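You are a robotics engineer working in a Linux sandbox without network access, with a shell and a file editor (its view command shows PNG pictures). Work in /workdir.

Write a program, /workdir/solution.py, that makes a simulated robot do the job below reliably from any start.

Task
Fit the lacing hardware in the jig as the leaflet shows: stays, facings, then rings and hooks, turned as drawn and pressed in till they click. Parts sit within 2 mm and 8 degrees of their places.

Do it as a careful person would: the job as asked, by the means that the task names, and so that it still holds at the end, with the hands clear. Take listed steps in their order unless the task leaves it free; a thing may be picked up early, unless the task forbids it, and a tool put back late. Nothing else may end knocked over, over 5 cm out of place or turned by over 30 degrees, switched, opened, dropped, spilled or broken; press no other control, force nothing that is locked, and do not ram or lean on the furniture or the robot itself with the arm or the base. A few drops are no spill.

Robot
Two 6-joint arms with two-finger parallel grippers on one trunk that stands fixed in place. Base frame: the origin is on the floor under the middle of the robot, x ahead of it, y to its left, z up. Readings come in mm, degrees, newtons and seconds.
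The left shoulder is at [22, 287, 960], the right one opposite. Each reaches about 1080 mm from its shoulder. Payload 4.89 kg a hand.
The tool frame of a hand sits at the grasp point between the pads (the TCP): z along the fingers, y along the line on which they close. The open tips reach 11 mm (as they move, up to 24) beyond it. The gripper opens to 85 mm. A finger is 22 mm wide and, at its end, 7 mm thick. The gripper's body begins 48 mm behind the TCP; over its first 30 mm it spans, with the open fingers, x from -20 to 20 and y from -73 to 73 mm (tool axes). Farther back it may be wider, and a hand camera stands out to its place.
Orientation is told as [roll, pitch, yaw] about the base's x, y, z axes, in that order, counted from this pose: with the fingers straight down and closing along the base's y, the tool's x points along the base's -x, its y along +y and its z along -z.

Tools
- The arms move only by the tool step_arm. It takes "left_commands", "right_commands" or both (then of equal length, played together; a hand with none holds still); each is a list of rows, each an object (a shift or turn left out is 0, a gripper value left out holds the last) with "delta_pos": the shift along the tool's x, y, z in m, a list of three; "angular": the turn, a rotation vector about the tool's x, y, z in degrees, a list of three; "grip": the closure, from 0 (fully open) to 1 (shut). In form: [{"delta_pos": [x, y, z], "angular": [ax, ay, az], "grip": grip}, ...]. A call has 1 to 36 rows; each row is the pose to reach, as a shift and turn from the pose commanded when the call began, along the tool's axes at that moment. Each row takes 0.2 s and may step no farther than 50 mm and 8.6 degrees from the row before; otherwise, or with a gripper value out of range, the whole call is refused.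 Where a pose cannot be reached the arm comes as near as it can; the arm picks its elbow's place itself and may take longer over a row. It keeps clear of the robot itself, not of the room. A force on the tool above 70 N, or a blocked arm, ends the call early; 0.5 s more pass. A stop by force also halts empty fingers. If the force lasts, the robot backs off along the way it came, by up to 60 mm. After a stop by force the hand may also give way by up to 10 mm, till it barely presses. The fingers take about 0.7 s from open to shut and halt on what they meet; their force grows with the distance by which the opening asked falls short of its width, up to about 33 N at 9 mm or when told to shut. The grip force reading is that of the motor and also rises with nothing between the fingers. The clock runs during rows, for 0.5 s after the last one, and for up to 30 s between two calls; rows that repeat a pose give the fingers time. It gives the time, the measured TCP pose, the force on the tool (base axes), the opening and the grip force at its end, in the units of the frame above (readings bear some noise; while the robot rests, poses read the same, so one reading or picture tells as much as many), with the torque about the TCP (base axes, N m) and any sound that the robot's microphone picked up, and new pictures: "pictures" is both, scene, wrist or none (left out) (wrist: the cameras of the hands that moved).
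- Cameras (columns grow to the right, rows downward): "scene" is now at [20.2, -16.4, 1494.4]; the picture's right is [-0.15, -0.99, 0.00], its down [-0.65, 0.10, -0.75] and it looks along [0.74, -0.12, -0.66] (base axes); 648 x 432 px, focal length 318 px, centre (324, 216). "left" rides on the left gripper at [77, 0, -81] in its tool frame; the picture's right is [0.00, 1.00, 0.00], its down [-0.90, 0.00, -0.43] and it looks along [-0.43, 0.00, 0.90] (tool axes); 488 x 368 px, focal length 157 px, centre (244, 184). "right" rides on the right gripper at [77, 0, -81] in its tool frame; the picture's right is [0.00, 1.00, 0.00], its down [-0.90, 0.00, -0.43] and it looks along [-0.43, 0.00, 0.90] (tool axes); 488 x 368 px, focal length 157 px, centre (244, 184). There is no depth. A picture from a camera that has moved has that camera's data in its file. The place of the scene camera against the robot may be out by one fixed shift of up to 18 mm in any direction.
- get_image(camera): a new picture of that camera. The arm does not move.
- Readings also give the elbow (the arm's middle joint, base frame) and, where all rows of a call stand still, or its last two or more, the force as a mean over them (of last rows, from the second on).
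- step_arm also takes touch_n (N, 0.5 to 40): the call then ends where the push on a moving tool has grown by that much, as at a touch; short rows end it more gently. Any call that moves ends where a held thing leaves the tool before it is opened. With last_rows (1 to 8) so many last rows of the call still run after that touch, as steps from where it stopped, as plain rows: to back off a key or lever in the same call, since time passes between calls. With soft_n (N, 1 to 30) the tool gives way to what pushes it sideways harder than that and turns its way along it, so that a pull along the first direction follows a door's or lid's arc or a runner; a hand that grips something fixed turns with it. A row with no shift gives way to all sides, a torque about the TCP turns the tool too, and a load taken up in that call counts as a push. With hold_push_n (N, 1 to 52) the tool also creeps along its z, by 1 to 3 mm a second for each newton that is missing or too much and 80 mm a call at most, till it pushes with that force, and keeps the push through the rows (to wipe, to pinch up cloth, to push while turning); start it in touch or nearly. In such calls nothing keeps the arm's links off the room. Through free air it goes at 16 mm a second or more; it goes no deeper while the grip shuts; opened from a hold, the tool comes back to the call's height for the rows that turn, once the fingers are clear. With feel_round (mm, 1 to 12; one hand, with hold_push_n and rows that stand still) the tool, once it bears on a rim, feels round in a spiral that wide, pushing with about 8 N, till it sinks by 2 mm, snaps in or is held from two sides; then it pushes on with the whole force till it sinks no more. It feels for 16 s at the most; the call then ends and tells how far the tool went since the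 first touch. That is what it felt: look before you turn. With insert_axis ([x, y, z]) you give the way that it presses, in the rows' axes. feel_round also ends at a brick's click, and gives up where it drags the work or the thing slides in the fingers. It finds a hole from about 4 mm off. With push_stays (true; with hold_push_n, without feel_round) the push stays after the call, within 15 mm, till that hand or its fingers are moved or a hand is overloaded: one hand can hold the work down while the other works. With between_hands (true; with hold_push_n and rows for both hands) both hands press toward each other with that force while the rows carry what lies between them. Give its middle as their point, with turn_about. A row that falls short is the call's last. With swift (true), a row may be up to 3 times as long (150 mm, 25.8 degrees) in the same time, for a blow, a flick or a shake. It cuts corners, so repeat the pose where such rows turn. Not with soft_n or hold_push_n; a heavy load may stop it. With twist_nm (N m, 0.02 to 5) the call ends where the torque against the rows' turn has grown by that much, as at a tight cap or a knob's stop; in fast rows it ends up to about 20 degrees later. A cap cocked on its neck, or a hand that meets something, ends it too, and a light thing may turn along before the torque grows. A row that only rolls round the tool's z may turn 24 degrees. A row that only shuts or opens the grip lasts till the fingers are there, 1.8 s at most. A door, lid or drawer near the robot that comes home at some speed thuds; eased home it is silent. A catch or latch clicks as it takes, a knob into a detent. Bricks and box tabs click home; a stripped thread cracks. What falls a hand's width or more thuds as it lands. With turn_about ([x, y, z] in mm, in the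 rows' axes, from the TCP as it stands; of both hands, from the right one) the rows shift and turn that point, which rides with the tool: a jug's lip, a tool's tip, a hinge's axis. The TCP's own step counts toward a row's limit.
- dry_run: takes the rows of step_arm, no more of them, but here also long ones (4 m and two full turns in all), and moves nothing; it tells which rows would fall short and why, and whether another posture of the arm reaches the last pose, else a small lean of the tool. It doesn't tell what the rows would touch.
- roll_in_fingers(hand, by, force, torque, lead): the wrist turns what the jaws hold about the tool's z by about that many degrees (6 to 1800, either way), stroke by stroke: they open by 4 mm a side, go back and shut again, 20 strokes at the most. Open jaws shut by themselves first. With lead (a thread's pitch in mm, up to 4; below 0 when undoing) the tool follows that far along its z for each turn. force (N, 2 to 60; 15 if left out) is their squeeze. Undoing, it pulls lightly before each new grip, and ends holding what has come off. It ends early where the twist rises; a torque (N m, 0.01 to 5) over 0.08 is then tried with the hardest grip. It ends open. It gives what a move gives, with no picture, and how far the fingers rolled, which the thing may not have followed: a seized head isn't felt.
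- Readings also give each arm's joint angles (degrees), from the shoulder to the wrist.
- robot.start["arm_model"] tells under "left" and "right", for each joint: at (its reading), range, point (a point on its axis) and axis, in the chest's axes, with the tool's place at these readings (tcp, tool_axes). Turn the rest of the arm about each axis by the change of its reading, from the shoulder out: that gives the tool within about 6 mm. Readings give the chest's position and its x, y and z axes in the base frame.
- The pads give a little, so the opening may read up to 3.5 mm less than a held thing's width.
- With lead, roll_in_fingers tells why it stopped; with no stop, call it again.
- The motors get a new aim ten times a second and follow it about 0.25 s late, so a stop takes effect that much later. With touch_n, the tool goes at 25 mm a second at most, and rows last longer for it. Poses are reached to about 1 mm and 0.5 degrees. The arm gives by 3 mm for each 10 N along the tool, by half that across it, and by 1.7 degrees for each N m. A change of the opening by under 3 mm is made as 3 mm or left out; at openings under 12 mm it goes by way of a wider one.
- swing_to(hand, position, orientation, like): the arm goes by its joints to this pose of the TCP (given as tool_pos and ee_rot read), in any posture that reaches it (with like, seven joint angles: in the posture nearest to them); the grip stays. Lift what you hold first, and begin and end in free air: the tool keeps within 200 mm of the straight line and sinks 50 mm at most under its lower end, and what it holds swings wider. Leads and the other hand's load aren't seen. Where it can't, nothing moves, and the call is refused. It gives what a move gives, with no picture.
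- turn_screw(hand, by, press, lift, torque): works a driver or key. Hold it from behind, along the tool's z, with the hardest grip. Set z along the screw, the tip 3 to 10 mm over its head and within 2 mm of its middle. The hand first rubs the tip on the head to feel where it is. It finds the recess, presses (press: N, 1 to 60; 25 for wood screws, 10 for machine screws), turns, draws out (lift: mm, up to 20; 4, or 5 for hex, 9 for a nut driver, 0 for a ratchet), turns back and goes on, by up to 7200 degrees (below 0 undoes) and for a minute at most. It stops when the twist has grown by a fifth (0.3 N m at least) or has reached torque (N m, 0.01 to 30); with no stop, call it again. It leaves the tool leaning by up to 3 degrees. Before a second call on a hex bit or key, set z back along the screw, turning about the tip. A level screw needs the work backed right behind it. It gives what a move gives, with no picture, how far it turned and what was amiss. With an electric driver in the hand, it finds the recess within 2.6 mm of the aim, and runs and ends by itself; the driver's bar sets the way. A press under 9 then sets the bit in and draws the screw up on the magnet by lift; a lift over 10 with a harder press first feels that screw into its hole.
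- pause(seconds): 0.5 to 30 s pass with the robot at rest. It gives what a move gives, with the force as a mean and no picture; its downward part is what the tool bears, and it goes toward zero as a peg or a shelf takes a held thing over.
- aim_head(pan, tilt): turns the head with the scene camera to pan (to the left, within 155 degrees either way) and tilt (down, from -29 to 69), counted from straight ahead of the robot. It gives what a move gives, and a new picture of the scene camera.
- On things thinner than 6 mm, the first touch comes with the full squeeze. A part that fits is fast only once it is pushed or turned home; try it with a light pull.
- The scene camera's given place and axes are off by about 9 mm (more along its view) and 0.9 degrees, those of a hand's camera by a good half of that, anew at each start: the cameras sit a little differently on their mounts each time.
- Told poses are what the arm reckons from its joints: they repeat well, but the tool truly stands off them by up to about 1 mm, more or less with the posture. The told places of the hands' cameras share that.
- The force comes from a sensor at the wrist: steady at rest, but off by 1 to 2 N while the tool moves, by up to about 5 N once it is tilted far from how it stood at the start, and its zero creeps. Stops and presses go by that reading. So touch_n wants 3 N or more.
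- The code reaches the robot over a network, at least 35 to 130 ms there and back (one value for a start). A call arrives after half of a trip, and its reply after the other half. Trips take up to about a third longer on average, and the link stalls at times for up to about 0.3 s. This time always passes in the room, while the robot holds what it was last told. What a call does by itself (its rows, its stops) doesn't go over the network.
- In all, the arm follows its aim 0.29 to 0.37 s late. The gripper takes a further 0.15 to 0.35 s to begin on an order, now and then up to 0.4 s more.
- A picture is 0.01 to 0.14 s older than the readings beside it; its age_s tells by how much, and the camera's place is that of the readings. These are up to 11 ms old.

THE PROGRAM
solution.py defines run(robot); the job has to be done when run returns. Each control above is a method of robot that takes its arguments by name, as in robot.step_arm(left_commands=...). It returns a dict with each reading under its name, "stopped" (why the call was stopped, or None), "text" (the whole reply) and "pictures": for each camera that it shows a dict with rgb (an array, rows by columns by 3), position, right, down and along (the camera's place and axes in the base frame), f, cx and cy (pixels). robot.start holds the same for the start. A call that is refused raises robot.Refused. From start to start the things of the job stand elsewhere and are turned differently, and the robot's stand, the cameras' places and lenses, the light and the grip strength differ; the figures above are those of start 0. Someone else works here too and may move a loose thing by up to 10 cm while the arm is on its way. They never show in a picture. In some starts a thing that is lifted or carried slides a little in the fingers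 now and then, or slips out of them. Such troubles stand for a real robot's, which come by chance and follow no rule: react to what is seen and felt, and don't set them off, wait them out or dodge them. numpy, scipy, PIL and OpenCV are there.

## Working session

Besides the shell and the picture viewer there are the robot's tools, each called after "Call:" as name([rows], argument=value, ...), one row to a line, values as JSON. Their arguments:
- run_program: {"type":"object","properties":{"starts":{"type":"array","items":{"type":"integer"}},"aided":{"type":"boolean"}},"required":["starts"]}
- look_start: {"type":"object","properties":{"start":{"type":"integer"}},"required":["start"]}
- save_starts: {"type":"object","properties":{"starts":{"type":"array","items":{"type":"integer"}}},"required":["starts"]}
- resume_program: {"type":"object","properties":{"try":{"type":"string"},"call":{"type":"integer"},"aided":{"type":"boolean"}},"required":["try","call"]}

Start 0 reads:
time: 0.0
left_tool_pos: [542.0, 142.8, 1011.6]
left_ee_rot: [0.0, 0.0, 0.1]
left_force: [0.0, 0.0, 0.0]
left_torque: [0.0, 0.0, 0.0]
left_width: 85.0
left_grasp_force: 0.1
left_joint angles: [15.9, 9.3, 0.0, 99.5, 108.7, 90.0, 16.0]
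left_elbow: [123.9, 394.0, 1378.8]
right_tool_pos: [552.9, -432.7, 1111.7]
right_ee_rot: [0.0, 0.0, 0.1]
right_force: [0.0, 0.0, 0.0]
right_torque: [0.0, 0.0, 0.0]
right_width: 85.0
right_grasp_force: 0.1
right_joint angles: [-17.3, -2.2, 0.0, 96.8, 94.6, 90.0, -17.3]
right_elbow: [46.1, -408.0, 1385.0]
chest position: [-0.0, 0.1, 960.0]
chest axes: [[1.0, 0.0, 0.0], [0.0, 1.0, 0.0], [0.0, 0.0, 1.0]]
head pan, tilt: [-8.8, 41.1]
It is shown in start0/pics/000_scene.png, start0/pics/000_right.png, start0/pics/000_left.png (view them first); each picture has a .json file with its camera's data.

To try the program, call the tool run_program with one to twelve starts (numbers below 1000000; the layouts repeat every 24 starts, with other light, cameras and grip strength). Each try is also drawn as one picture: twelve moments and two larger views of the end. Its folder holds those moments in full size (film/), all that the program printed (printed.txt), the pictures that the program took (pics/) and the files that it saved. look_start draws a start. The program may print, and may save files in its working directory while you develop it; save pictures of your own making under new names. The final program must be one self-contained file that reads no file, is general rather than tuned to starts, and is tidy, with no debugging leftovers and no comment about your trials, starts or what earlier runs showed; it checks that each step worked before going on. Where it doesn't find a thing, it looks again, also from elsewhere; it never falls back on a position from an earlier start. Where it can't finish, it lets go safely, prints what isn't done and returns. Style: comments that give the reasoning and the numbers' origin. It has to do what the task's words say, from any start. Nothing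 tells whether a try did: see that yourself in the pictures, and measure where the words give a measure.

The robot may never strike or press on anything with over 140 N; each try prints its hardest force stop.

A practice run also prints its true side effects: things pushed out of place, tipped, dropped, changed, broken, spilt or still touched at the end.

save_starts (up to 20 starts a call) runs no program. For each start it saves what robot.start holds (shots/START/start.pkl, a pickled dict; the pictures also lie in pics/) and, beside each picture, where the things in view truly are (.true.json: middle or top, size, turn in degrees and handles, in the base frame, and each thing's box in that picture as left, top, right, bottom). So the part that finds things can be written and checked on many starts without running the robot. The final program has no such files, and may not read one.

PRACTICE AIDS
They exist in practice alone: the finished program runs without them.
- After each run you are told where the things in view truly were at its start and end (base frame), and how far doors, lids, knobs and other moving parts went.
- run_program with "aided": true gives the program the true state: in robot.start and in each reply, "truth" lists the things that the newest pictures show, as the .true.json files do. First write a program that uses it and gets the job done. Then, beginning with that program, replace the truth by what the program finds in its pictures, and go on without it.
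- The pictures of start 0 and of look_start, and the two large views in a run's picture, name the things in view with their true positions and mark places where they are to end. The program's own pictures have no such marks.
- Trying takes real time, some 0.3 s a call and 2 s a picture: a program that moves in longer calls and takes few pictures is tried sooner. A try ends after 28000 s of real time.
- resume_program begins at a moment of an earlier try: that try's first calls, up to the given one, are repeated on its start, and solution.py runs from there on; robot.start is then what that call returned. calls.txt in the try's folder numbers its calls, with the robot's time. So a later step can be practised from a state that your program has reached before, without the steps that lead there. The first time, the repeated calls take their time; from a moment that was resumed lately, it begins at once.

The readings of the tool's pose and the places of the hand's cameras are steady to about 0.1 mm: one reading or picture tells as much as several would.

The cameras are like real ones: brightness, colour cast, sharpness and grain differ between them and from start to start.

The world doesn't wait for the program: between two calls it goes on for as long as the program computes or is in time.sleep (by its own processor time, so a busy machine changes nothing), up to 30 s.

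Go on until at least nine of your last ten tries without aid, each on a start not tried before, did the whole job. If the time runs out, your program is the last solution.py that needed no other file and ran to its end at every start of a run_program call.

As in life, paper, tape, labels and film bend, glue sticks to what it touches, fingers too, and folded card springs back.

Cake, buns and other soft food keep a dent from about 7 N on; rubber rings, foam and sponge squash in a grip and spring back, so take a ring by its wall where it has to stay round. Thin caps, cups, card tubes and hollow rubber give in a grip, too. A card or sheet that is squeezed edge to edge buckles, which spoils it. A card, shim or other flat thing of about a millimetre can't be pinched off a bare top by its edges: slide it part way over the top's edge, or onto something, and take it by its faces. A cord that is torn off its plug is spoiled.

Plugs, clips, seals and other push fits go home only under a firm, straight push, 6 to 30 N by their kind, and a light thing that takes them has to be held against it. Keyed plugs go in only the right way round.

```bash
cd /workdir; ls -laR . | head -50; cat start0/pics/*.json; nproc; free -g; python3 -c "import cv2, scipy, numpy; print(cv2.__version__, scipy.__version__, numpy.__version__)"
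```

```text
.:
total 16
drwxr-xr-x  4 agent agent 4096 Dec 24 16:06 .
drwxr-xr-x 22 root  root  4096 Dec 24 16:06 ..
drwxr-xr-x  2 agent agent 4096 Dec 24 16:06 pics
drwxr-xr-x  3 agent agent 4096 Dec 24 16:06 start0

./pics:
total 8
drwxr-xr-x 2 agent agent 4096 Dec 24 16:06 .
drwxr-xr-x 4 agent agent 4096 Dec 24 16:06 ..

./start0:
total 12
drwxr-xr-x 3 agent agent 4096 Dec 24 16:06 .
drwxr-xr-x 4 agent agent 4096 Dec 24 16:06 ..
drwxr-xr-x 2 agent agent 4096 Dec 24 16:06 pics

./start0/pics:
total 924
drwxr-xr-x 2 agent agent   4096 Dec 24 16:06 .
drwxr-xr-x 3 agent agent   4096 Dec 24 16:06 ..
-rw-r--r-- 1 agent agent    192 Jan  1  1970 000_left.json
-rw-r--r-- 1 agent agent 262936 Jan  1  1970 000_left.png
-rw-r--r-- 1 agent agent    194 Jan  1  1970 000_right.json
-rw-r--r-- 1 agent agent 265486 Jan  1  1970 000_right.png
-rw-r--r-- 1 agent agent    195 Jan  1  1970 000_scene.json
-rw-r--r-- 1 agent agent 392712 Jan  1  1970 000_scene.png
{"position": [466.2, 143.3, 1092.5], "right": [-0.0016, 1.0, 0.0014], "down": [0.9017, 0.0008, 0.4323], "along": [0.4323, 0.002, -0.9017], "f": 157.1, "cx": 244.0, "cy": 184.0, "age_s": 0.118}{"position": [475.8, -432.9, 1193.7], "right": [-0.0022, 1.0, 0.0006], "down": [0.9015, 0.0016, 0.4327], "along": [0.4327, 0.0015, -0.9015], "f": 157.1, "cx": 244.0, "cy": 184.0, "age_s": 0.133}{"position": [20.2, -16.4, 1494.4], "right": [-0.1527, -0.9883, 0.0], "down": [-0.6501, 0.1004, -0.7532], "along": [0.7443, -0.115, -0.6578], "f": 318.0, "cx": 324.0, "cy": 216.0, "age_s": 0.127}2
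               total        used        free      shared  buff/cache   available
Mem:               3           0           3           0           0           3
Swap:              0           0           0
4.12.0 1.16.1 2.3.5
```

View /workdir/start0/pics/000_scene.png

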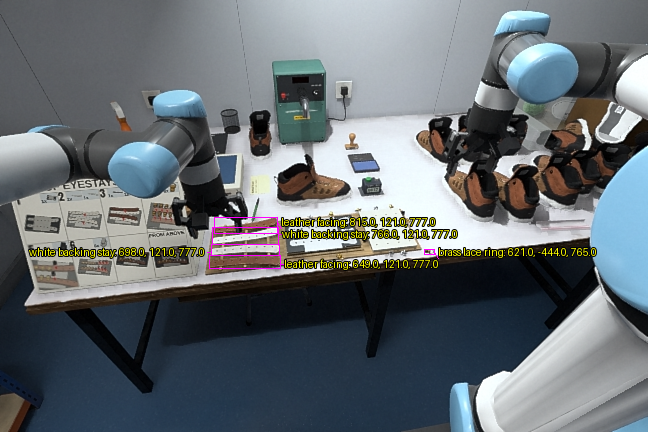

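View /workdir/start0/pics/000_right.png

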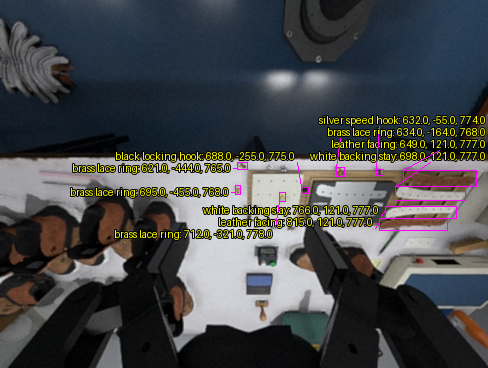

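View /workdir/start0/pics/000_left.png

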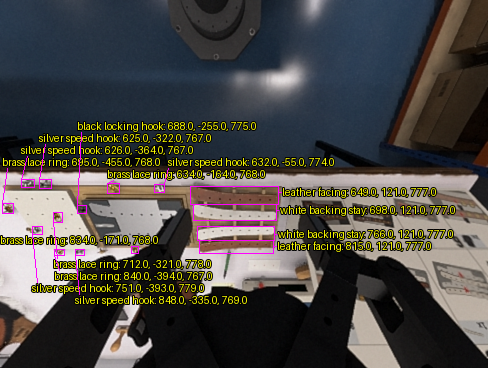

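Call:
save_starts(starts=[0,1,2,3,4,5,6,7,8,9,10,11])

```text
shots/0: start.pkl, pics/000_scene.true.json, pics/000_right.true.json, pics/000_left.true.json
shots/1: start.pkl, pics/000_scene.true.json, pics/000_right.true.json, pics/000_left.true.json
shots/2: start.pkl, pics/000_scene.true.json, pics/000_right.true.json, pics/000_left.true.json
shots/3: start.pkl, pics/000_scene.true.json, pics/000_right.true.json, pics/000_left.true.json
shots/4: start.pkl, pics/000_scene.true.json, pics/000_right.true.json, pics/000_left.true.json
shots/5: start.pkl, pics/000_scene.true.json, pics/000_right.true.json, pics/000_left.true.json
shots/6: start.pkl, pics/000_scene.true.json, pics/000_right.true.json, pics/000_left.true.json
shots/7: start.pkl, pics/000_scene.true.json, pics/000_right.true.json, pics/000_left.true.json
shots/8: start.pkl, pics/000_scene.true.json, pics/000_right.true.json, pics/000_left.true.json
shots/9: start.pkl, pics/000_scene.true.json, pics/000_right.true.json, pics/000_left.true.json
shots/10: start.pkl, pics/000_scene.true.json, pics/000_right.true.json, pics/000_left.true.json
shots/11: start.pkl, pics/000_scene.true.json, pics/000_right.true.json, pics/000_left.true.json
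```

Call:
look_start(start=1)

```text
time: 0.0
left_tool_pos: [616.6, 260.8, 1037.0]
left_ee_rot: [0.0, 0.0, -0.1]
left_force: [0.0, 0.0, 0.0]
left_torque: [0.0, 0.0, 0.0]
left_width: 85.3
left_grasp_force: 0.1
left_joint angles: [2.6, 11.3, 0.0, 93.1, 104.4, 90.0, 2.5]
left_elbow: [143.0, 409.1, 1377.0]
right_tool_pos: [632.2, -331.0, 1028.0]
right_ee_rot: [0.0, 0.0, 0.0]
right_force: [0.0, 0.0, 0.0]
right_torque: [0.0, 0.0, 0.0]
right_width: 85.3
right_grasp_force: 0.0
right_joint angles: [-4.5, 11.7, 0.0, 94.1, 105.7, 90.0, -4.5]
right_elbow: [145.9, -420.0, 1376.2]
chest position: [-0.0, 0.0, 960.0]
chest axes: [[1.0, -0.0002, 0.0], [0.0002, 1.0, 0.0], [0.0, 0.0, 1.0]]
head pan, tilt: [4.3, 43.2]
pictures: runs/002_start1/pics/000_scene.png, runs/002_start1/pics/000_right.png, runs/002_start1/pics/000_left.png
```

```bash
cd /workdir; ls shots/0 shots/0/pics; for c in scene left right; do echo $c; python3 -c "
import json
d=json.load(open('shots/0/pics/000_$c.true.json'))
print(type(d))
for t in (d if isinstance(d,list) else d.items()): print(t)
"; done; python3 -c "
import pickle
s=pickle.load(open('shots/0/start.pkl','rb'))
for k,v in s.items():
    if k!='pictures': print(k,':',v)
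print({k:{a:(b.shape if hasattr(b,'shape') and a=='rgb' else b) for a,b in v.items()} for k,v in s['pictures'].items()})
"
```

```text
shots/0:
pics
start.pkl

shots/0/pics:
000_left.json
000_left.png
000_left.true.json
000_right.json
000_right.png
000_right.true.json
000_scene.json
000_scene.png
000_scene.true.json
scene
<class 'dict'>
('time_s', 0.0)
('things', [{'name': 'white backing stay', 'centre': [698.0, 121.0, 777.0], 'size': [206.0, 47.0, 2.0], 'yaw': -90.0, 'tilt': 0, 'foot_top_z': [776.0, 778.0], 'box': [211, 244, 279, 255]}, {'name': 'leather facing', 'centre': [649.0, 121.0, 777.0], 'size': [206.0, 47.0, 3.0], 'yaw': -90.0, 'tilt': 0, 'foot_top_z': [776.0, 779.0], 'box': [209, 255, 280, 268]}, {'name': 'white backing stay', 'centre': [766.0, 121.0, 777.0], 'size': [206.0, 47.0, 2.0], 'yaw': 90.0, 'tilt': 0, 'foot_top_z': [776.0, 778.0], 'box': [212, 227, 278, 244]}, {'name': 'leather facing', 'centre': [815.0, 121.0, 777.0], 'size': [206.0, 47.0, 3.0], 'yaw': 90.0, 'tilt': 0, 'foot_top_z': [776.0, 779.0], 'box': [214, 217, 277, 233]}, {'name': 'brass lace ring', 'centre': [634.0, -164.0, 768.0], 'size': [19.0, 30.0, 17.0], 'yaw': -49.0, 'tilt': 7, 'foot_top_z': [757.0, 778.0]}, {'name': 'brass lace ring', 'centre': [621.0, -444.0, 765.0], 'size': [19.0, 30.0, 17.0], 'yaw': 170.0, 'tilt': 60, 'foot_top_z': [752.0, 778.0], 'box': [424, 249, 434, 254]}, {'name': 'brass lace ring', 'centre': [834.0, -171.0, 768.0], 'size': [19.0, 30.0, 17.0], 'yaw': 78.0, 'tilt': 7, 'foot_top_z': [758.0, 778.0]}, {'name': 'brass lace ring', 'centre': [712.0, -321.0, 778.0], 'size': [19.0, 30.0, 17.0], 'yaw': -90.0, 'tilt': 0, 'foot_top_z': [770.0, 787.0]}, {'name': 'brass lace ring', 'centre': [695.0, -455.0, 768.0], 'size': [19.0, 30.0, 17.0], 'yaw': -80.0, 'tilt': 180, 'foot_top_z':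 [760.0, 777.0]}, {'name': 'brass lace ring', 'centre': [840.0, -394.0, 767.0], 'size': [19.0, 30.0, 17.0], 'yaw': 97.0, 'tilt': 12, 'foot_top_z': [755.0, 779.0]}, {'name': 'silver speed hook', 'centre': [626.0, -364.0, 767.0], 'size': [12.0, 17.0, 19.0], 'yaw': 152.0, 'tilt': 113, 'foot_top_z': [758.0, 776.0]}, {'name': 'silver speed hook', 'centre': [625.0, -322.0, 767.0], 'size': [12.0, 17.0, 19.0], 'yaw': 174.0, 'tilt': 52, 'foot_top_z': [756.0, 777.0]}, {'name': 'silver speed hook', 'centre': [751.0, -393.0, 779.0], 'size': [12.0, 17.0, 19.0], 'yaw': -90.0, 'tilt': 0, 'foot_top_z': [770.0, 789.0]}, {'name': 'silver speed hook', 'centre': [848.0, -335.0, 769.0], 'size': [12.0, 17.0, 19.0], 'yaw': -47.0, 'tilt': 112, 'foot_top_z': [757.0, 780.0]}, {'name': 'silver speed hook', 'centre': [632.0, -55.0, 774.0], 'size': [12.0, 17.0, 19.0], 'yaw': 96.0, 'tilt': 108, 'foot_top_z': [766.0, 783.0]}, {'name': 'black locking hook', 'centre': [688.0, -255.0, 775.0], 'size': [14.0, 17.0, 21.0], 'yaw': 26.0, 'tilt': 102, 'foot_top_z': [766.0, 784.0]}])
left
<class 'dict'>
('time_s', 0.0)
('things', [{'name': 'white backing stay', 'centre': [698.0, 121.0, 777.0], 'size': [206.0, 47.0, 2.0], 'yaw': -90.0, 'tilt': 0, 'foot_top_z': [776.0, 778.0], 'box': [193, 204, 276, 220]}, {'name': 'leather facing', 'centre': [649.0, 121.0, 777.0], 'size': [206.0, 47.0, 3.0], 'yaw': -90.0, 'tilt': 0, 'foot_top_z': [776.0, 779.0], 'box': [190, 186, 278, 204]}, {'name': 'white backing stay', 'centre': [766.0, 121.0, 777.0], 'size': [206.0, 47.0, 2.0], 'yaw': 90.0, 'tilt': 0, 'foot_top_z': [776.0, 778.0], 'box': [197, 226, 274, 240]}, {'name': 'leather facing', 'centre': [815.0, 121.0, 777.0], 'size': [206.0, 47.0, 3.0], 'yaw': 90.0, 'tilt': 0, 'foot_top_z': [776.0, 779.0], 'box': [199, 240, 273, 253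]}, {'name': 'brass lace ring', 'centre': [634.0, -164.0, 768.0], 'size': [19.0, 30.0, 17.0], 'yaw': -49.0, 'tilt': 7, 'foot_top_z': [757.0, 778.0], 'box': [107, 183, 119, 193]}, {'name': 'brass lace ring', 'centre': [621.0, -444.0, 765.0], 'size': [19.0, 30.0, 17.0], 'yaw': 170.0, 'tilt': 60, 'foot_top_z': [752.0, 778.0]}, {'name': 'brass lace ring', 'centre': [834.0, -171.0, 768.0], 'size': [19.0, 30.0, 17.0], 'yaw': 78.0, 'tilt': 7, 'foot_top_z': [758.0, 778.0], 'box': [131, 246, 138, 253]}, {'name': 'brass lace ring', 'centre': [712.0, -321.0, 778.0], 'size': [19.0, 30.0, 17.0], 'yaw': -90.0, 'tilt': 0, 'foot_top_z': [770.0, 787.0], 'box': [53, 212, 62, 222]}, {'name': 'brass lace ring', 'centre': [695.0, -455.0, 768.0], 'size': [19.0, 30.0, 17.0], 'yaw': -80.0, 'tilt': 180, 'foot_top_z': [760.0, 777.0], 'box': [2, 203, 13, 213]}, {'name': 'brass lace ring', 'centre': [840.0, -394.0, 767.0], 'size': [19.0, 30.0, 17.0], 'yaw': 97.0, 'tilt': 12, 'foot_top_z': [755.0, 779.0], 'box': [54, 249, 64, 255]}, {'name': 'silver speed hook', 'centre': [626.0, -364.0, 767.0], 'size': [12.0, 17.0, 19.0], 'yaw': 152.0, 'tilt': 113, 'foot_top_z': [758.0, 776.0], 'box': [21, 179, 34, 187]}, {'name': 'silver speed hook', 'centre': [625.0, -322.0, 767.0], 'size': [12.0, 17.0, 19.0], 'yaw': 174.0, 'tilt': 52, 'foot_top_z': [756.0, 777.0], 'box': [39, 179, 51, 188]}, {'name': 'silver speed hook', 'centre': [751.0, -393.0, 779.0], 'size': [12.0, 17.0, 19.0], 'yaw': -90.0, 'tilt': 0, 'foot_top_z': [770.0, 789.0], 'box': [32, 226, 42, 234]}, {'name': 'silver speed hook', 'centre': [848.0, -335.0, 769.0], 'size': [12.0, 17.0, 19.0], 'yaw': -47.0, 'tilt': 112, 'foot_top_z': [757.0, 780.0], 'box': [75, 249, 84, 255]}, {'name': 'silver speed hook', 'centre': [632.0, -55.0, 774.0], 'size': [12.0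, 17.0, 19.0], 'yaw': 96.0, 'tilt': 108, 'foot_top_z': [766.0, 783.0], 'box': [154, 184, 164, 192]}, {'name': 'black locking hook', 'centre': [688.0, -255.0, 775.0], 'size': [14.0, 17.0, 21.0], 'yaw': 26.0, 'tilt': 102, 'foot_top_z': [766.0, 784.0], 'box': [77, 205, 86, 213]}])
right
<class 'dict'>
('time_s', 0.0)
('things', [{'name': 'white backing stay', 'centre': [698.0, 121.0, 777.0], 'size': [206.0, 47.0, 2.0], 'yaw': -90.0, 'tilt': 0, 'foot_top_z': [776.0, 778.0], 'box': [395, 186, 465, 200]}, {'name': 'leather facing', 'centre': [649.0, 121.0, 777.0], 'size': [206.0, 47.0, 3.0], 'yaw': -90.0, 'tilt': 0, 'foot_top_z': [776.0, 779.0], 'box': [403, 170, 476, 186]}, {'name': 'white backing stay', 'centre': [766.0, 121.0, 777.0], 'size': [206.0, 47.0, 2.0], 'yaw': 90.0, 'tilt': 0, 'foot_top_z': [776.0, 778.0], 'box': [385, 206, 456, 218]}, {'name': 'leather facing', 'centre': [815.0, 121.0, 777.0], 'size': [206.0, 47.0, 3.0], 'yaw': 90.0, 'tilt': 0, 'foot_top_z': [776.0, 779.0], 'box': [379, 218, 447, 230]}, {'name': 'brass lace ring', 'centre': [634.0, -164.0, 768.0], 'size': [19.0, 30.0, 17.0], 'yaw': -49.0, 'tilt': 7, 'foot_top_z': [757.0, 778.0], 'box': [336, 167, 344, 176]}, {'name': 'brass lace ring', 'centre': [621.0, -444.0, 765.0], 'size': [19.0, 30.0, 17.0], 'yaw': 170.0, 'tilt': 60, 'foot_top_z': [752.0, 778.0], 'box': [237, 162, 247, 169]}, {'name': 'brass lace ring', 'centre': [834.0, -171.0, 768.0], 'size': [19.0, 30.0, 17.0], 'yaw': 78.0, 'tilt': 7, 'foot_top_z': [758.0, 778.0]}, {'name': 'brass lace ring', 'centre': [712.0, -321.0, 778.0], 'size': [19.0, 30.0, 17.0], 'yaw': -90.0, 'tilt': 0, 'foot_top_z': [770.0, 787.0], 'box': [279, 192, 285, 201]}, {'name': 'brass lace ring', 'centre': [695.0, -455.0, 768.0], 'size': [19.0, 30.0, 17.0], 'yaw': -80.0,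 'tilt': 180, 'foot_top_z': [760.0, 777.0], 'box': [235, 185, 240, 194]}, {'name': 'brass lace ring', 'centre': [840.0, -394.0, 767.0], 'size': [19.0, 30.0, 17.0], 'yaw': 97.0, 'tilt': 12, 'foot_top_z': [755.0, 779.0]}, {'name': 'silver speed hook', 'centre': [626.0, -364.0, 767.0], 'size': [12.0, 17.0, 19.0], 'yaw': 152.0, 'tilt': 113, 'foot_top_z': [758.0, 776.0]}, {'name': 'silver speed hook', 'centre': [625.0, -322.0, 767.0], 'size': [12.0, 17.0, 19.0], 'yaw': 174.0, 'tilt': 52, 'foot_top_z': [756.0, 777.0]}, {'name': 'silver speed hook', 'centre': [751.0, -393.0, 779.0], 'size': [12.0, 17.0, 19.0], 'yaw': -90.0, 'tilt': 0, 'foot_top_z': [770.0, 789.0]}, {'name': 'silver speed hook', 'centre': [848.0, -335.0, 769.0], 'size': [12.0, 17.0, 19.0], 'yaw': -47.0, 'tilt': 112, 'foot_top_z': [757.0, 780.0]}, {'name': 'silver speed hook', 'centre': [632.0, -55.0, 774.0], 'size': [12.0, 17.0, 19.0], 'yaw': 96.0, 'tilt': 108, 'foot_top_z': [766.0, 783.0], 'box': [376, 169, 383, 175]}, {'name': 'black locking hook', 'centre': [688.0, -255.0, 775.0], 'size': [14.0, 17.0, 21.0], 'yaw': 26.0, 'tilt': 102, 'foot_top_z': [766.0, 784.0], 'box': [301, 187, 308, 193]}])
stopped : None
text : time: 0.0
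left_tool_pos: [542.0, 142.8, 1011.6]
left_ee_rot: [0.0, 0.0, 0.1]
left_force: [0.0, 0.0, 0.0]
left_torque: [0.0, 0.0, 0.0]
left_width: 85.0
left_grasp_force: 0.1
left_joint angles: [15.9, 9.3, 0.0, 99.5, 108.7, 90.0, 16.0]
left_elbow: [123.9, 394.0, 1378.8]
right_tool_pos: [552.9, -432.7, 1111.7]
right_ee_rot: [0.0, 0.0, 0.1]
right_force: [0.0, 0.0, 0.0]
right_torque: [0.0, 0.0, 0.0]
right_width: 85.0
right_grasp_force: 0.1
right_joint angles: [-17.3, -2.2, 0.0, 96.8, 94.6, 90.0, -17.3]
right_elbow: [46.1, -408.0, 1385.0]
chest position: [-0.0, 0.1, 960.0]
chest axes: [[1.0, 0.0, 0.0], [0.0, 1.0, 0.0], [0.0, 0.0, 1.0]]
head pan, tilt: [-8.8, 41.1]
time : 0.0
left_tool_pos : [542.0, 142.8, 1011.6]
left_ee_rot : [0.0, 0.0, 0.1]
left_force : [0.0, 0.0, 0.0]
left_torque : [0.0, 0.0, 0.0]
left_width : 85.0
left_grasp_force : 0.1
left_joint angles : [15.9, 9.3, 0.0, 99.5, 108.7, 90.0, 16.0]
left_elbow : [123.9, 394.0, 1378.8]
right_tool_pos : [552.9, -432.7, 1111.7]
right_ee_rot : [0.0, 0.0, 0.1]
right_force : [0.0, 0.0, 0.0]
right_torque : [0.0, 0.0, 0.0]
right_width : 85.0
right_grasp_force : 0.1
right_joint angles : [-17.3, -2.2, 0.0, 96.8, 94.6, 90.0, -17.3]
right_elbow : [46.1, -408.0, 1385.0]
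chest position : [-0.0, 0.1, 960.0]
chest axes : [[1.0, 0.0, 0.0], [0.0, 1.0, 0.0], [0.0, 0.0, 1.0]]
head pan, tilt : [-8.8, 41.1]
arm_model : {'left': {'at': [15.95, 9.27, 0.0, 99.45, 108.74, 90.04, 16.01], 'range': [[-170.0, 170.0], [-95.0, 112.0], [0.0, 0.0], [2.0, 164.0], [-66.0, 273.0], [-170.0, 170.0], [-175.0, 175.0]], 'point': [[60.0, 420.0, 0.0], [22.1, 287.3, 0.0], [22.1, 287.3, 0.0], [123.9, 394.4, 419.4], [480.9, 292.5, 293.6], [446.0, 170.3, 293.6], [542.2, 142.9, 193.6]], 'axis': [[0.0, 0.0, -1.0], [0.2747, 0.9615, 0.0], [0.0, 0.0, 0.0], [0.2747, 0.9615, 0.0], [-0.2747, -0.9615, 0.0], [0.9615, -0.2747, 0.0001], [-0.0003, -0.0006, 1.0]], 'slides': [False, False, False, False, False, False, False], 'tcp': [542.2, 143.0, 51.5], 'tool_axes': [[-1.0, -0.0011, -0.0003], [-0.0011, 1.0, 0.0006], [0.0003, 0.0006, -1.0]]}, 'right': {'at': [-17.25, -2.21, 0.0, 96.76, 94.6, 89.99, -17.31], 'range': [[-170.0, 170.0], [-95.0, 112.0], [0.0, 0.0], [2.0, 164.0], [-66.0, 273.0], [-170.0, 170.0], [-175.0, 175.0]], 'point': [[60.0, -420.0, 0.0], [100.9, -288.2, 0.0], [100.9, -288.2, 0.0], [46.5, -408.5, 424.7], [419.6, -524.4, 393.5], [457.3, -403.1, 393.5], [552.9, -432.7, 293.6]], 'axis': [[0.0, 0.0, 1.0], [0.2966, 0.955, 0.0], [0.0, 0.0, 0.0], [0.2966, 0.955, 0.0], [-0.2966, -0.955, 0.0], [-0.955, 0.2966, -0.0007], [0.0007, -0.0001, -1.0]], 'slides': [False, False, False, False, False, False, False], 'tcp': [553.0, -432.7, 151.6], 'tool_axes': [[-1.0, -0.0011, -0.0007], [-0.0011, 1.0, -0.0001], [0.0007, -0.0001, -1.0]]}}
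{'scene': {'position': array([  20.2,  -16.4, 1494.4]), 'right': array([-0.1527, -0.9883,  0.    ]), 'down': array([-0.6501,  0.1004, -0.7532]), 'along': array([ 0.7443, -0.115 , -0.6578]), 'f': 318.0, 'cx': 324.0, 'cy': 216.0, 'age_s': 0.127, 'rgb': (432, 648, 3)}, 'right': {'position': array([ 475.8, -432.9, 1193.7]), 'right': array([-2.2e-03,  1.0e+00,  6.0e-04]), 'down': array([0.9015, 0.0016, 0.4327]), 'along': array([ 0.4327,  0.0015, -0.9015]), 'f': 157.1, 'cx': 244.0, 'cy': 184.0, 'age_s': 0.133, 'rgb': (368, 488, 3)}, 'left': {'position': array([ 466.2,  143.3, 1092.5]), 'right': array([-0.0016,  1.    ,  0.0014]), 'down': array([9.017e-01, 8.000e-04, 4.323e-01]), 'along': array([ 0.4323,  0.002 , -0.9017]), 'f': 157.1, 'cx': 244.0, 'cy': 184.0, 'age_s': 0.118, 'rgb': (368, 488, 3)}}
```

View /workdir/runs/002_start1/pics/000_scene.png

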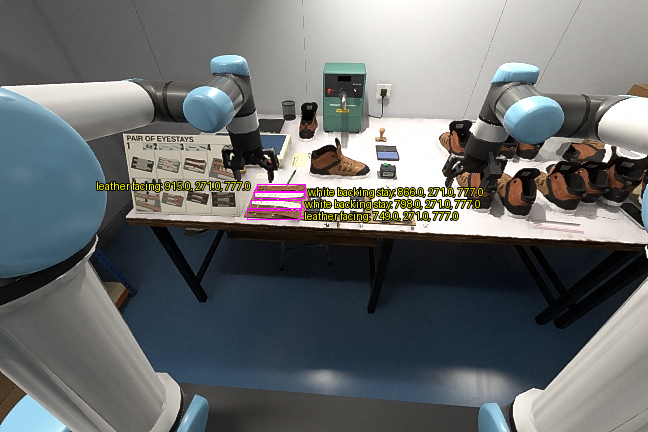

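```bash
cd /workdir; mkdir -p tmp; python3 -c "
import pickle,cv2,json
import numpy as np
for i in range(12):
    s=pickle.load(open(f'shots/{i}/start.pkl','rb'))
    print(i, s['left_tool_pos'], s['right_tool_pos'], s['head pan, tilt'], s['chest position'], s['pictures']['scene']['f'], s['pictures']['left']['f'], s['pictures']['right']['f'], s['pictures']['scene']['position'])
    d=json.load(open(f'shots/{i}/pics/000_scene.true.json'))
    for t in d['things']: print('    ',t['name'],t['centre'],t['yaw'],t['tilt'],t['foot_top_z'])
    if i>3: break
s=pickle.load(open('shots/0/start.pkl','rb'))
im=s['pictures']['scene']['rgb'][150:300,0:450]
cv2.imwrite('tmp/a.png',cv2.resize(im[:,:,::-1],None,fx=4,fy=4,interpolation=cv2.INTER_CUBIC))
"
```

```text
0 [542.0, 142.8, 1011.6] [552.9, -432.7, 1111.7] [-8.8, 41.1] [-0.0, 0.1, 960.0] 318.0 157.1 157.1 [  20.2  -16.4 1494.4]
     white backing stay [698.0, 121.0, 777.0] -90.0 0 [776.0, 778.0]
     leather facing [649.0, 121.0, 777.0] -90.0 0 [776.0, 779.0]
     white backing stay [766.0, 121.0, 777.0] 90.0 0 [776.0, 778.0]
     leather facing [815.0, 121.0, 777.0] 90.0 0 [776.0, 779.0]
     brass lace ring [634.0, -164.0, 768.0] -49.0 7 [757.0, 778.0]
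     brass lace ring [621.0, -444.0, 765.0] 170.0 60 [752.0, 778.0]
     brass lace ring [834.0, -171.0, 768.0] 78.0 7 [758.0, 778.0]
     brass lace ring [712.0, -321.0, 778.0] -90.0 0 [770.0, 787.0]
     brass lace ring [695.0, -455.0, 768.0] -80.0 180 [760.0, 777.0]
     brass lace ring [840.0, -394.0, 767.0] 97.0 12 [755.0, 779.0]
     silver speed hook [626.0, -364.0, 767.0] 152.0 113 [758.0, 776.0]
     silver speed hook [625.0, -322.0, 767.0] 174.0 52 [756.0, 777.0]
     silver speed hook [751.0, -393.0, 779.0] -90.0 0 [770.0, 789.0]
     silver speed hook [848.0, -335.0, 769.0] -47.0 112 [757.0, 780.0]
     silver speed hook [632.0, -55.0, 774.0] 96.0 108 [766.0, 783.0]
     black locking hook [688.0, -255.0, 775.0] 26.0 102 [766.0, 784.0]
1 [616.6, 260.8, 1037.0] [632.2, -331.0, 1028.0] [4.3, 43.2] [-0.0, 0.0, 960.0] 263.3 157.1 157.1 [  18.8    8.  1490.5]
     white backing stay [798.0, 271.0, 777.0] -90.0 0 [776.0, 778.0]
     leather facing [749.0, 271.0, 777.0] -90.0 0 [776.0, 779.0]
     white backing stay [866.0, 271.0, 777.0] 90.0 0 [776.0, 778.0]
     leather facing [915.0, 271.0, 777.0] 90.0 0 [776.0, 779.0]
     brass lace ring [869.0, -114.0, 778.0] -177.0 9 [767.0, 788.0]
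     brass lace ring [812.0, -268.0, 776.0] 32.0 3 [767.0, 785.0]
     brass lace ring [767.0, -243.0, 778.0] -90.0 0 [770.0, 787.0]
     brass lace ring [812.0, -135.0, 778.0] -90.0 0 [770.0, 787.0]
     brass lace ring [711.0, 14.0, 765.0] 111.0 60 [752.0, 778.0]
     brass lace ring [950.0, -237.0, 765.0] -10.0 60 [752.0, 778.0]
     brass lace ring [955.0, -191.0, 765.0] -54.0 60 [752.0, 778.0]
     silver speed hook [721.0, -69.0, 766.0] -47.0 108 [758.0, 775.0]
     silver speed hook [712.0, -255.0, 768.0] -159.0 90 [760.0, 777.0]
     silver speed hook [920.0, -288.0, 769.0] -85.0 180 [760.0, 779.0]
     silver speed hook [735.0, -312.0, 766.0] -84.0 108 [758.0, 775.0]
     black locking hook [710.0, 61.0, 768.0] 178.0 90 [760.0, 777.0]
2 [554.6, 254.5, 1054.0] [569.5, -272.5, 1096.6] [3.3, 46.4] [0.0, -0.0, 960.0] 298.2 157.1 157.1 [  15.2    5.9 1484.8]
     white backing stay [648.0, 321.0, 777.0] -90.0 0 [776.0, 778.0]
     leather facing [599.0, 321.0, 777.0] -90.0 0 [776.0, 779.0]
     white backing stay [716.0, 321.0, 777.0] 90.0 0 [776.0, 778.0]
     leather facing [765.0, 321.0, 777.0] 90.0 0 [776.0, 779.0]
     brass lace ring [561.0, -100.0, 768.0] -57.0 180 [760.0, 777.0]
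     brass lace ring [621.0, -236.0, 765.0] 54.0 60 [752.0, 778.0]
     brass lace ring [617.0, -157.0, 778.0] -90.0 0 [770.0, 787.0]
     brass lace ring [617.0, -193.0, 778.0] -90.0 0 [770.0, 787.0]
     brass lace ring [662.0, -85.0, 778.0] -90.0 0 [770.0, 787.0]
     brass lace ring [697.0, -243.0, 765.0] 97.0 60 [752.0, 778.0]
     brass lace ring [662.0, -157.0, 778.0] -90.0 0 [770.0, 787.0]
     brass lace ring [662.0, -193.0, 778.0] -90.0 0 [770.0, 787.0]
     silver speed hook [700.0, -121.0, 779.0] -90.0 0 [770.0, 789.0]
     silver speed hook [570.0, -161.0, 766.0] 83.0 108 [758.0, 775.0]
     silver speed hook [766.0, -57.0, 774.0] -99.0 95 [767.0, 781.0]
     black locking hook [577.0, -236.0, 767.0] 88.0 95 [759.0, 775.0]
3 [553.8, 89.0, 1116.9] [557.1, -374.1, 1116.1] [0.9, 48.1] [-0.1, -0.0, 959.9] 244.6 157.1 157.1 [  13.2    1.5 1481.9]
     white backing stay [648.0, 171.0, 777.0] -90.0 0 [776.0, 778.0]
     leather facing [599.0, 171.0, 777.0] -90.0 0 [776.0, 779.0]
     white backing stay [716.0, 171.0, 777.0] 90.0 0 [776.0, 778.0]
     leather facing [765.0, 171.0, 777.0] 90.0 0 [776.0, 779.0]
     brass lace ring [550.0, -321.0, 766.0] 63.0 90 [756.0, 776.0]
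     brass lace ring [617.0, -307.0, 778.0] -90.0 0 [770.0, 787.0]
     brass lace ring [575.0, -39.0, 768.0] -7.0 18 [755.0, 780.0]
     brass lace ring [765.0, -395.0, 769.0] 45.0 157 [756.0, 783.0]
     brass lace ring [567.0, -126.0, 765.0] 64.0 50 [749.0, 780.0]
     brass lace ring [571.0, -257.0, 765.0] -23.0 60 [752.0, 778.0]
     silver speed hook [674.0, -205.0, 774.0] -34.0 92 [768.0, 780.0]
     silver speed hook [705.0, -403.0, 766.0] 145.0 108 [758.0, 775.0]
     silver speed hook [624.0, -398.0, 766.0] -37.0 108 [758.0, 775.0]
     black locking hook [700.0, -308.0, 780.0] 138.0 0 [770.0, 791.0]
     black locking hook [745.0, -343.0, 780.0] -90.0 0 [770.0, 791.0]
     setting jig [682.0, -70.0, 778.0] -90.0 0 [768.0, 788.0]
4 [551.9, 95.9, 1058.3] [602.8, -350.3, 1028.1] [-0.7, 45.9] [0.1, -0.1, 960.0] 267.8 157.1 157.1 [ 1.6000e+01 -1.2000e+00  1.4857e+03]
     white backing stay [698.0, 221.0, 777.0] -90.0 0 [776.0, 778.0]
     leather facing [649.0, 221.0, 777.0] -90.0 0 [776.0, 779.0]
     white backing stay [766.0, 221.0, 777.0] 90.0 0 [776.0, 778.0]
     leather facing [815.0, 221.0, 777.0] 90.0 0 [776.0, 779.0]
     brass lace ring [851.0, -278.0, 768.0] 133.0 180 [760.0, 777.0]
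     brass lace ring [619.0, -59.0, 765.0] -58.0 60 [752.0, 778.0]
     brass lace ring [667.0, -293.0, 778.0] -90.0 0 [770.0, 787.0]
     brass lace ring [712.0, -185.0, 778.0] -90.0 0 [770.0, 787.0]
     brass lace ring [607.0, -217.0, 765.0] 101.0 60 [752.0, 778.0]
     brass lace ring [819.0, -326.0, 768.0] 7.0 7 [758.0, 778.0]
     silver speed hook [750.0, -185.0, 779.0] -90.0 0 [770.0, 789.0]
     silver speed hook [607.0, -292.0, 766.0] -128.0 108 [758.0, 775.0]
     silver speed hook [688.0, -330.0, 768.0] -93.0 118 [758.0, 777.0]
     silver speed hook [638.0, -155.0, 774.0] 68.0 108 [766.0, 783.0]
     black locking hook [604.0, -13.0, 767.0] 109.0 102 [758.0, 776.0]
     black locking hook [768.0, -337.0, 768.0] -61.0 90 [760.0, 777.0]
```

View /workdir/tmp/a.png

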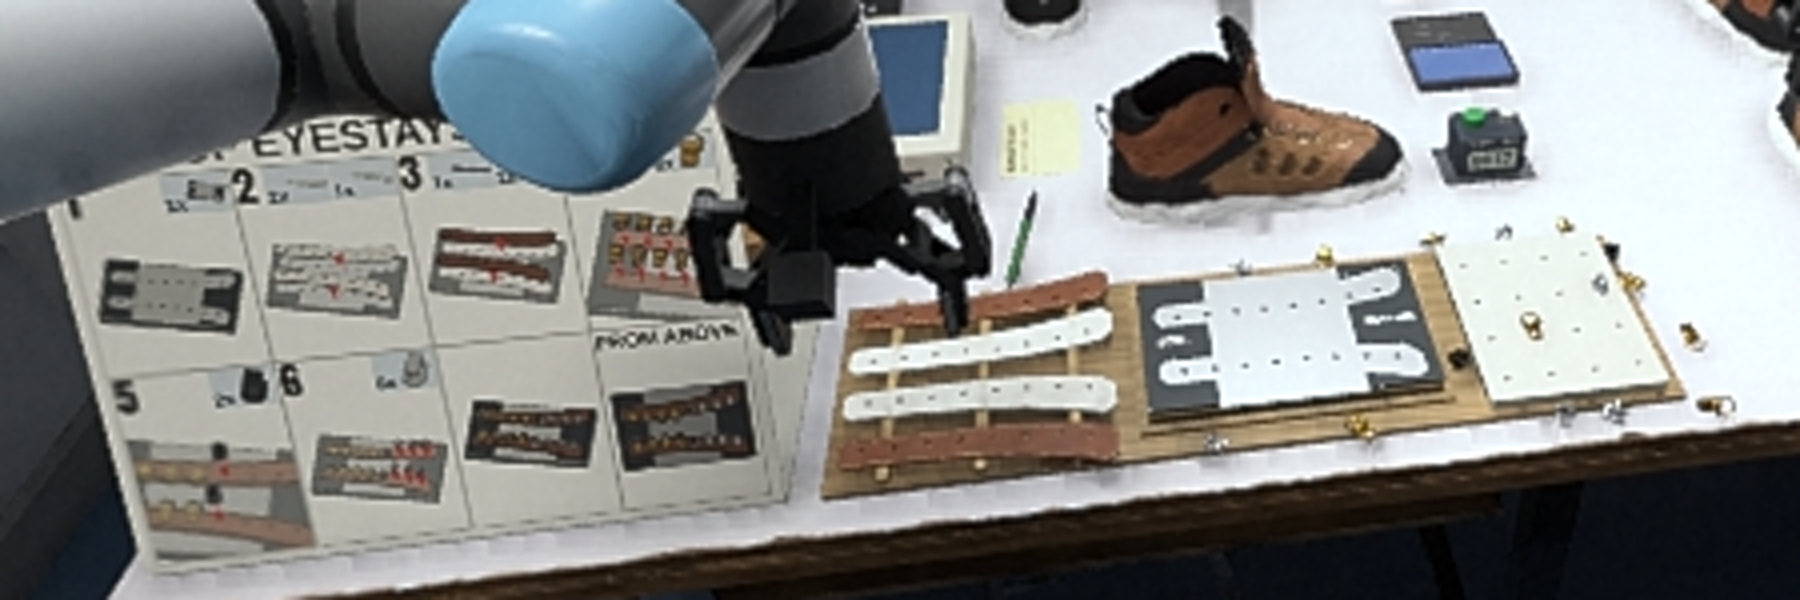

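```bash
cd /workdir; cat > lib0.py <<'EOF'
import numpy as np, cv2, pickle, os
from scipy.spatial.transform import Rotation as Rot
R0 = np.diag([-1.,1.,-1.])
def rpy2R(rpy): return Rot.from_euler('xyz', rpy, degrees=True).as_matrix() @ R0
def R2rpy(R): return Rot.from_matrix(R @ R0.T).as_euler('xyz', degrees=True)
class Bot:
    def __init__(s, robot):
        s.r = robot; s.last = robot.start; s.n=0
        s.cmd = {h:(np.array(robot.start[h+'_tool_pos'],float), rpy2R(robot.start[h+'_ee_rot'])) for h in ('left','right')}
    def pose(s,h): return np.array(s.last[h+'_tool_pos'],float), rpy2R(s.last[h+'_ee_rot'])
    def move(s,h,p,R=None,grip=None,step=40,astep=8,extra=0,**kw):
        while True:
            p0,Ra = s.pose(h)
            if R is None: R=Ra
            d = Ra.T@(np.array(p,float)-p0); rv = Rot.from_matrix(Ra.T@R).as_rotvec(degrees=True)
            n = max(1,int(np.ceil(max(np.linalg.norm(d)/step, np.linalg.norm(rv)/astep))))
            m=min(n,36-extra)
            rows=[]
            for i in list(range(1,m+1))+[m]*extra:
                row={'delta_pos':list(d*i/n/1000),'angular':list(rv*i/n)}
                if grip is not None: row['grip']=grip
                rows.append(row)
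            s.last = s.r.step_arm(**{h+'_commands':rows},**kw)
            if s.last['stopped']: print('stopped',s.last['stopped']); break
            if m==n: break
        return s.last
    def snap(s,cam,name=None):
        r = s.r.get_image(camera=cam)
        d = dict(r['pictures'][cam]); d['truth']=r.get('truth'); d['read']={k:v for k,v in s.last.items() if k not in('pictures','text','truth')}
        s.n+=1
        pickle.dump(d,open(f'snap_{s.n:03d}_{name or cam}.pkl','wb'))
        return d
EOF
cat lib0.py > solution.py; cat >> solution.py <<'EOF'
def run(robot):
    b=Bot(robot)
    print(os.getcwd(), os.listdir('.'))
    print([m for m in dir(robot) if not m.startswith('_')])
    # overview of the work
    b.move('left',[620,121,900],rpy2R([0,0,0]),grip=0); b.snap('left')
    b.move('right',[700,-330,900],rpy2R([0,-10,0]),grip=0); b.snap('right')
    b.move('right',[700,-120,900],rpy2R([0,-10,0])); b.snap('right')
    b.move('right',[790,-120,860],rpy2R([0,0,0])); b.snap('right')
    b.move('right',[790,-350,860],rpy2R([0,0,0])); b.snap('right')
    b.move('left',[790,121,860],rpy2R([0,0,0])); b.snap('left')
    b.move('left',[500,150,1000],rpy2R([0,0,0]))
    b.move('left',[450,400,1000],rpy2R([0,-40,0])); b.snap('left')
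    print(b.last['text'])
    r=robot.aim_head(pan=30,tilt=40); b.snap('scene')
EOF
```

```text
(no output)
```

Call:
run_program(starts=[0], aided=true)

```text
start 0: the program ran to its end; ended at 17 s after 17 calls; force stops 0; side effects: none; picture: runs/003_start0/film.png
truly, at the start (base frame, mm): white backing stay middle [698.0, 121.0, 777.0], turned -90.0 degrees; leather facing middle [649.0, 121.0, 777.0], turned -90.0 degrees; white backing stay middle [766.0, 121.0, 777.0], turned 90.0 degrees; leather facing middle [815.0, 121.0, 777.0], turned 90.0 degrees; brass lace ring middle [634.0, -164.0, 768.0], turned -49.0 degrees; brass lace ring middle [621.0, -444.0, 765.0], turned 170.0 degrees; brass lace ring middle [834.0, -171.0, 768.0], turned 78.0 degrees; brass lace ring middle [712.0, -321.0, 778.0], turned -90.0 degrees; brass lace ring middle [695.0, -455.0, 768.0], turned -80.0 degrees; brass lace ring middle [840.0, -394.0, 767.0], turned 97.0 degrees; silver speed hook middle [626.0, -364.0, 767.0], turned 152.0 degrees; silver speed hook middle [625.0, -322.0, 767.0], turned 174.0 degrees; silver speed hook middle [751.0, -393.0, 779.0], turned -90.0 degrees; silver speed hook middle [848.0, -335.0, 769.0], turned -47.0 degrees; silver speed hook middle [632.0, -55.0, 774.0], turned 96.0 degrees; black locking hook middle [688.0, -255.0, 775.0], turned 26.0 degrees
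truly, at the end (base frame, mm): white backing stay middle [698.0, 121.0, 777.0], turned -90.0 degrees; leather facing middle [649.0, 121.0, 777.0], turned -90.0 degrees; white backing stay middle [766.0, 121.0, 777.0], turned 90.0 degrees; leather facing middle [815.0, 121.0, 777.0], turned 90.0 degrees; brass lace ring middle [634.0, -164.0, 768.0], turned -49.0 degrees; brass lace ring middle [764.0, -425.0, 768.0], turned -25.0 degrees; brass lace ring middle [845.0, -272.0, 765.0], turned 27.0 degrees; brass lace ring middle [834.0, -171.0, 768.0], turned 78.0 degrees; brass lace ring middle [712.0, -321.0, 778.0], turned -90.0 degrees; brass lace ring middle [695.0, -455.0, 768.0], turned -80.0 degrees; brass lace ring middle [840.0, -394.0, 767.0], turned 97.0 degrees; silver speed hook middle [626.0, -364.0, 767.0], turned 152.0 degrees; silver speed hook middle [625.0, -322.0, 767.0], turned 174.0 degrees; silver speed hook middle [827.0, -95.0, 774.0], turned -95.0 degrees; silver speed hook middle [751.0, -393.0, 779.0], turned -90.0 degrees; silver speed hook middle [848.0, -335.0, 769.0], turned -47.0 degrees
truly, parts that move: count key slides from 0 (shut) to 6 (open) mm: -0 at the start, -0 to -0 on the way, -0 at the end; zero key slides from 0 (shut) to 6 (open) mm: -0 at the start, -0 to -0 on the way, -0 at the end
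/workdir/runs/003_start0 ['.link', 'solution.py', 'printed.txt', 'pics']
['Refused', 'start']
time: 15.2
left_tool_pos: [452.0, 400.0, 1001.1]
left_ee_rot: [0.2, -40.3, -0.3]
left_force: [1.6, 0.6, 0.9]
left_torque: [-0.05, 0.21, -0.04]
left_width: 85.0
left_grasp_force: 0.0
left_joint angles: [-29.7, -32.4, 0.0, 151.8, 155.9, 71.3, -23.7]
left_elbow: [-134.2, 300.7, 1319.1]
right_tool_pos: [789.1, -349.8, 860.8]
right_ee_rot: [0.0, -0.1, -0.1]
right_force: [1.1, -0.2, -0.2]
right_torque: [0.05, 0.16, 0.0]
right_width: 85.0
right_grasp_force: 0.1
right_joint angles: [-5.1, 40.0, 0.0, 77.9, 118.0, 90.0, -5.0]
right_elbow: [333.1, -436.8, 1285.9]
left joints allow a turn about the tool's z of: [150.0, -200.0]
chest position: [-0.0, 0.2, 960.0]
chest axes: [[1.0, 0.0001, -0.0001], [-0.0001, 1.0, -0.0001], [0.0001, 0.0001, 1.0]]
head pan, tilt: [-8.8, 41.1]
```

```bash
cd /workdir; ls runs/003_start0 runs/003_start0/pics; cat runs/003_start0/calls.txt | cut -c1-200; cat > view.py <<'EOF'
import sys,cv2,pickle,numpy as np
# usage: view.py out scale file[:x0,y0,x1,y1] ...
out=sys.argv[1]; sc=float(sys.argv[2]); cols=int(sys.argv[3]); ims=[]
for a in sys.argv[4:]:
    f,_,c=a.partition(':')
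    im=pickle.load(open(f,'rb'))['rgb'][:,:,::-1] if f.endswith('.pkl') else cv2.imread(f)
    if c:
        x0,y0,x1,y1=map(int,c.split(',')); im=im[y0:y1,x0:x1]
    ims.append(cv2.resize(np.ascontiguousarray(im),None,fx=sc,fy=sc,interpolation=cv2.INTER_CUBIC))
H=max(i.shape[0] for i in ims); W=max(i.shape[1] for i in ims)
rows=(len(ims)+cols-1)//cols
o=np.zeros((H*rows,W*cols,3),np.uint8)
for k,i in enumerate(ims):
    r,c=divmod(k,cols); o[r*H:r*H+i.shape[0],c*W:c*W+i.shape[1]]=i
cv2.imwrite(out,o)
EOF
python3 view.py tmp/a.png 2 2 runs/003_start0/snap_00[1-4]*; python3 view.py tmp/b.png 2 2 runs/003_start0/snap_00[5-8]*
```

```text
runs/003_start0:
calls.txt
film
film.png
pics
printed.txt
snap_001_left.pkl
snap_002_right.pkl
snap_003_right.pkl
snap_004_right.pkl
snap_005_right.pkl
snap_006_left.pkl
snap_007_left.pkl
snap_008_scene.pkl
solution.py

runs/003_start0/pics:
000_left.json
000_left.png
000_right.json
000_right.png
000_scene.json
000_scene.png
002_left.json
002_left.png
004_right.json
004_right.png
007_right.json
007_right.png
009_right.json
009_right.png
011_right.json
011_right.png
014_left.json
014_left.png
017_left.json
017_left.png
018_scene.json
018_scene.png
019_scene.json
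019_scene.png
1 1.5 s step_arm
2 1.5 s get_image
3 3.6 s step_arm
4 3.6 s get_image
5 5.5 s step_arm
6 5.5 s get_image
7 6.9 s step_arm
8 7.0 s get_image
9 8.8 s step_arm
10 8.8 s get_image
11 10.5 s step_arm
12 10.6 s get_image
13 13.2 s step_arm
14 15.2 s step_arm
15 15.3 s get_image
16 16.8 s aim_head
17 16.8 s get_image
```

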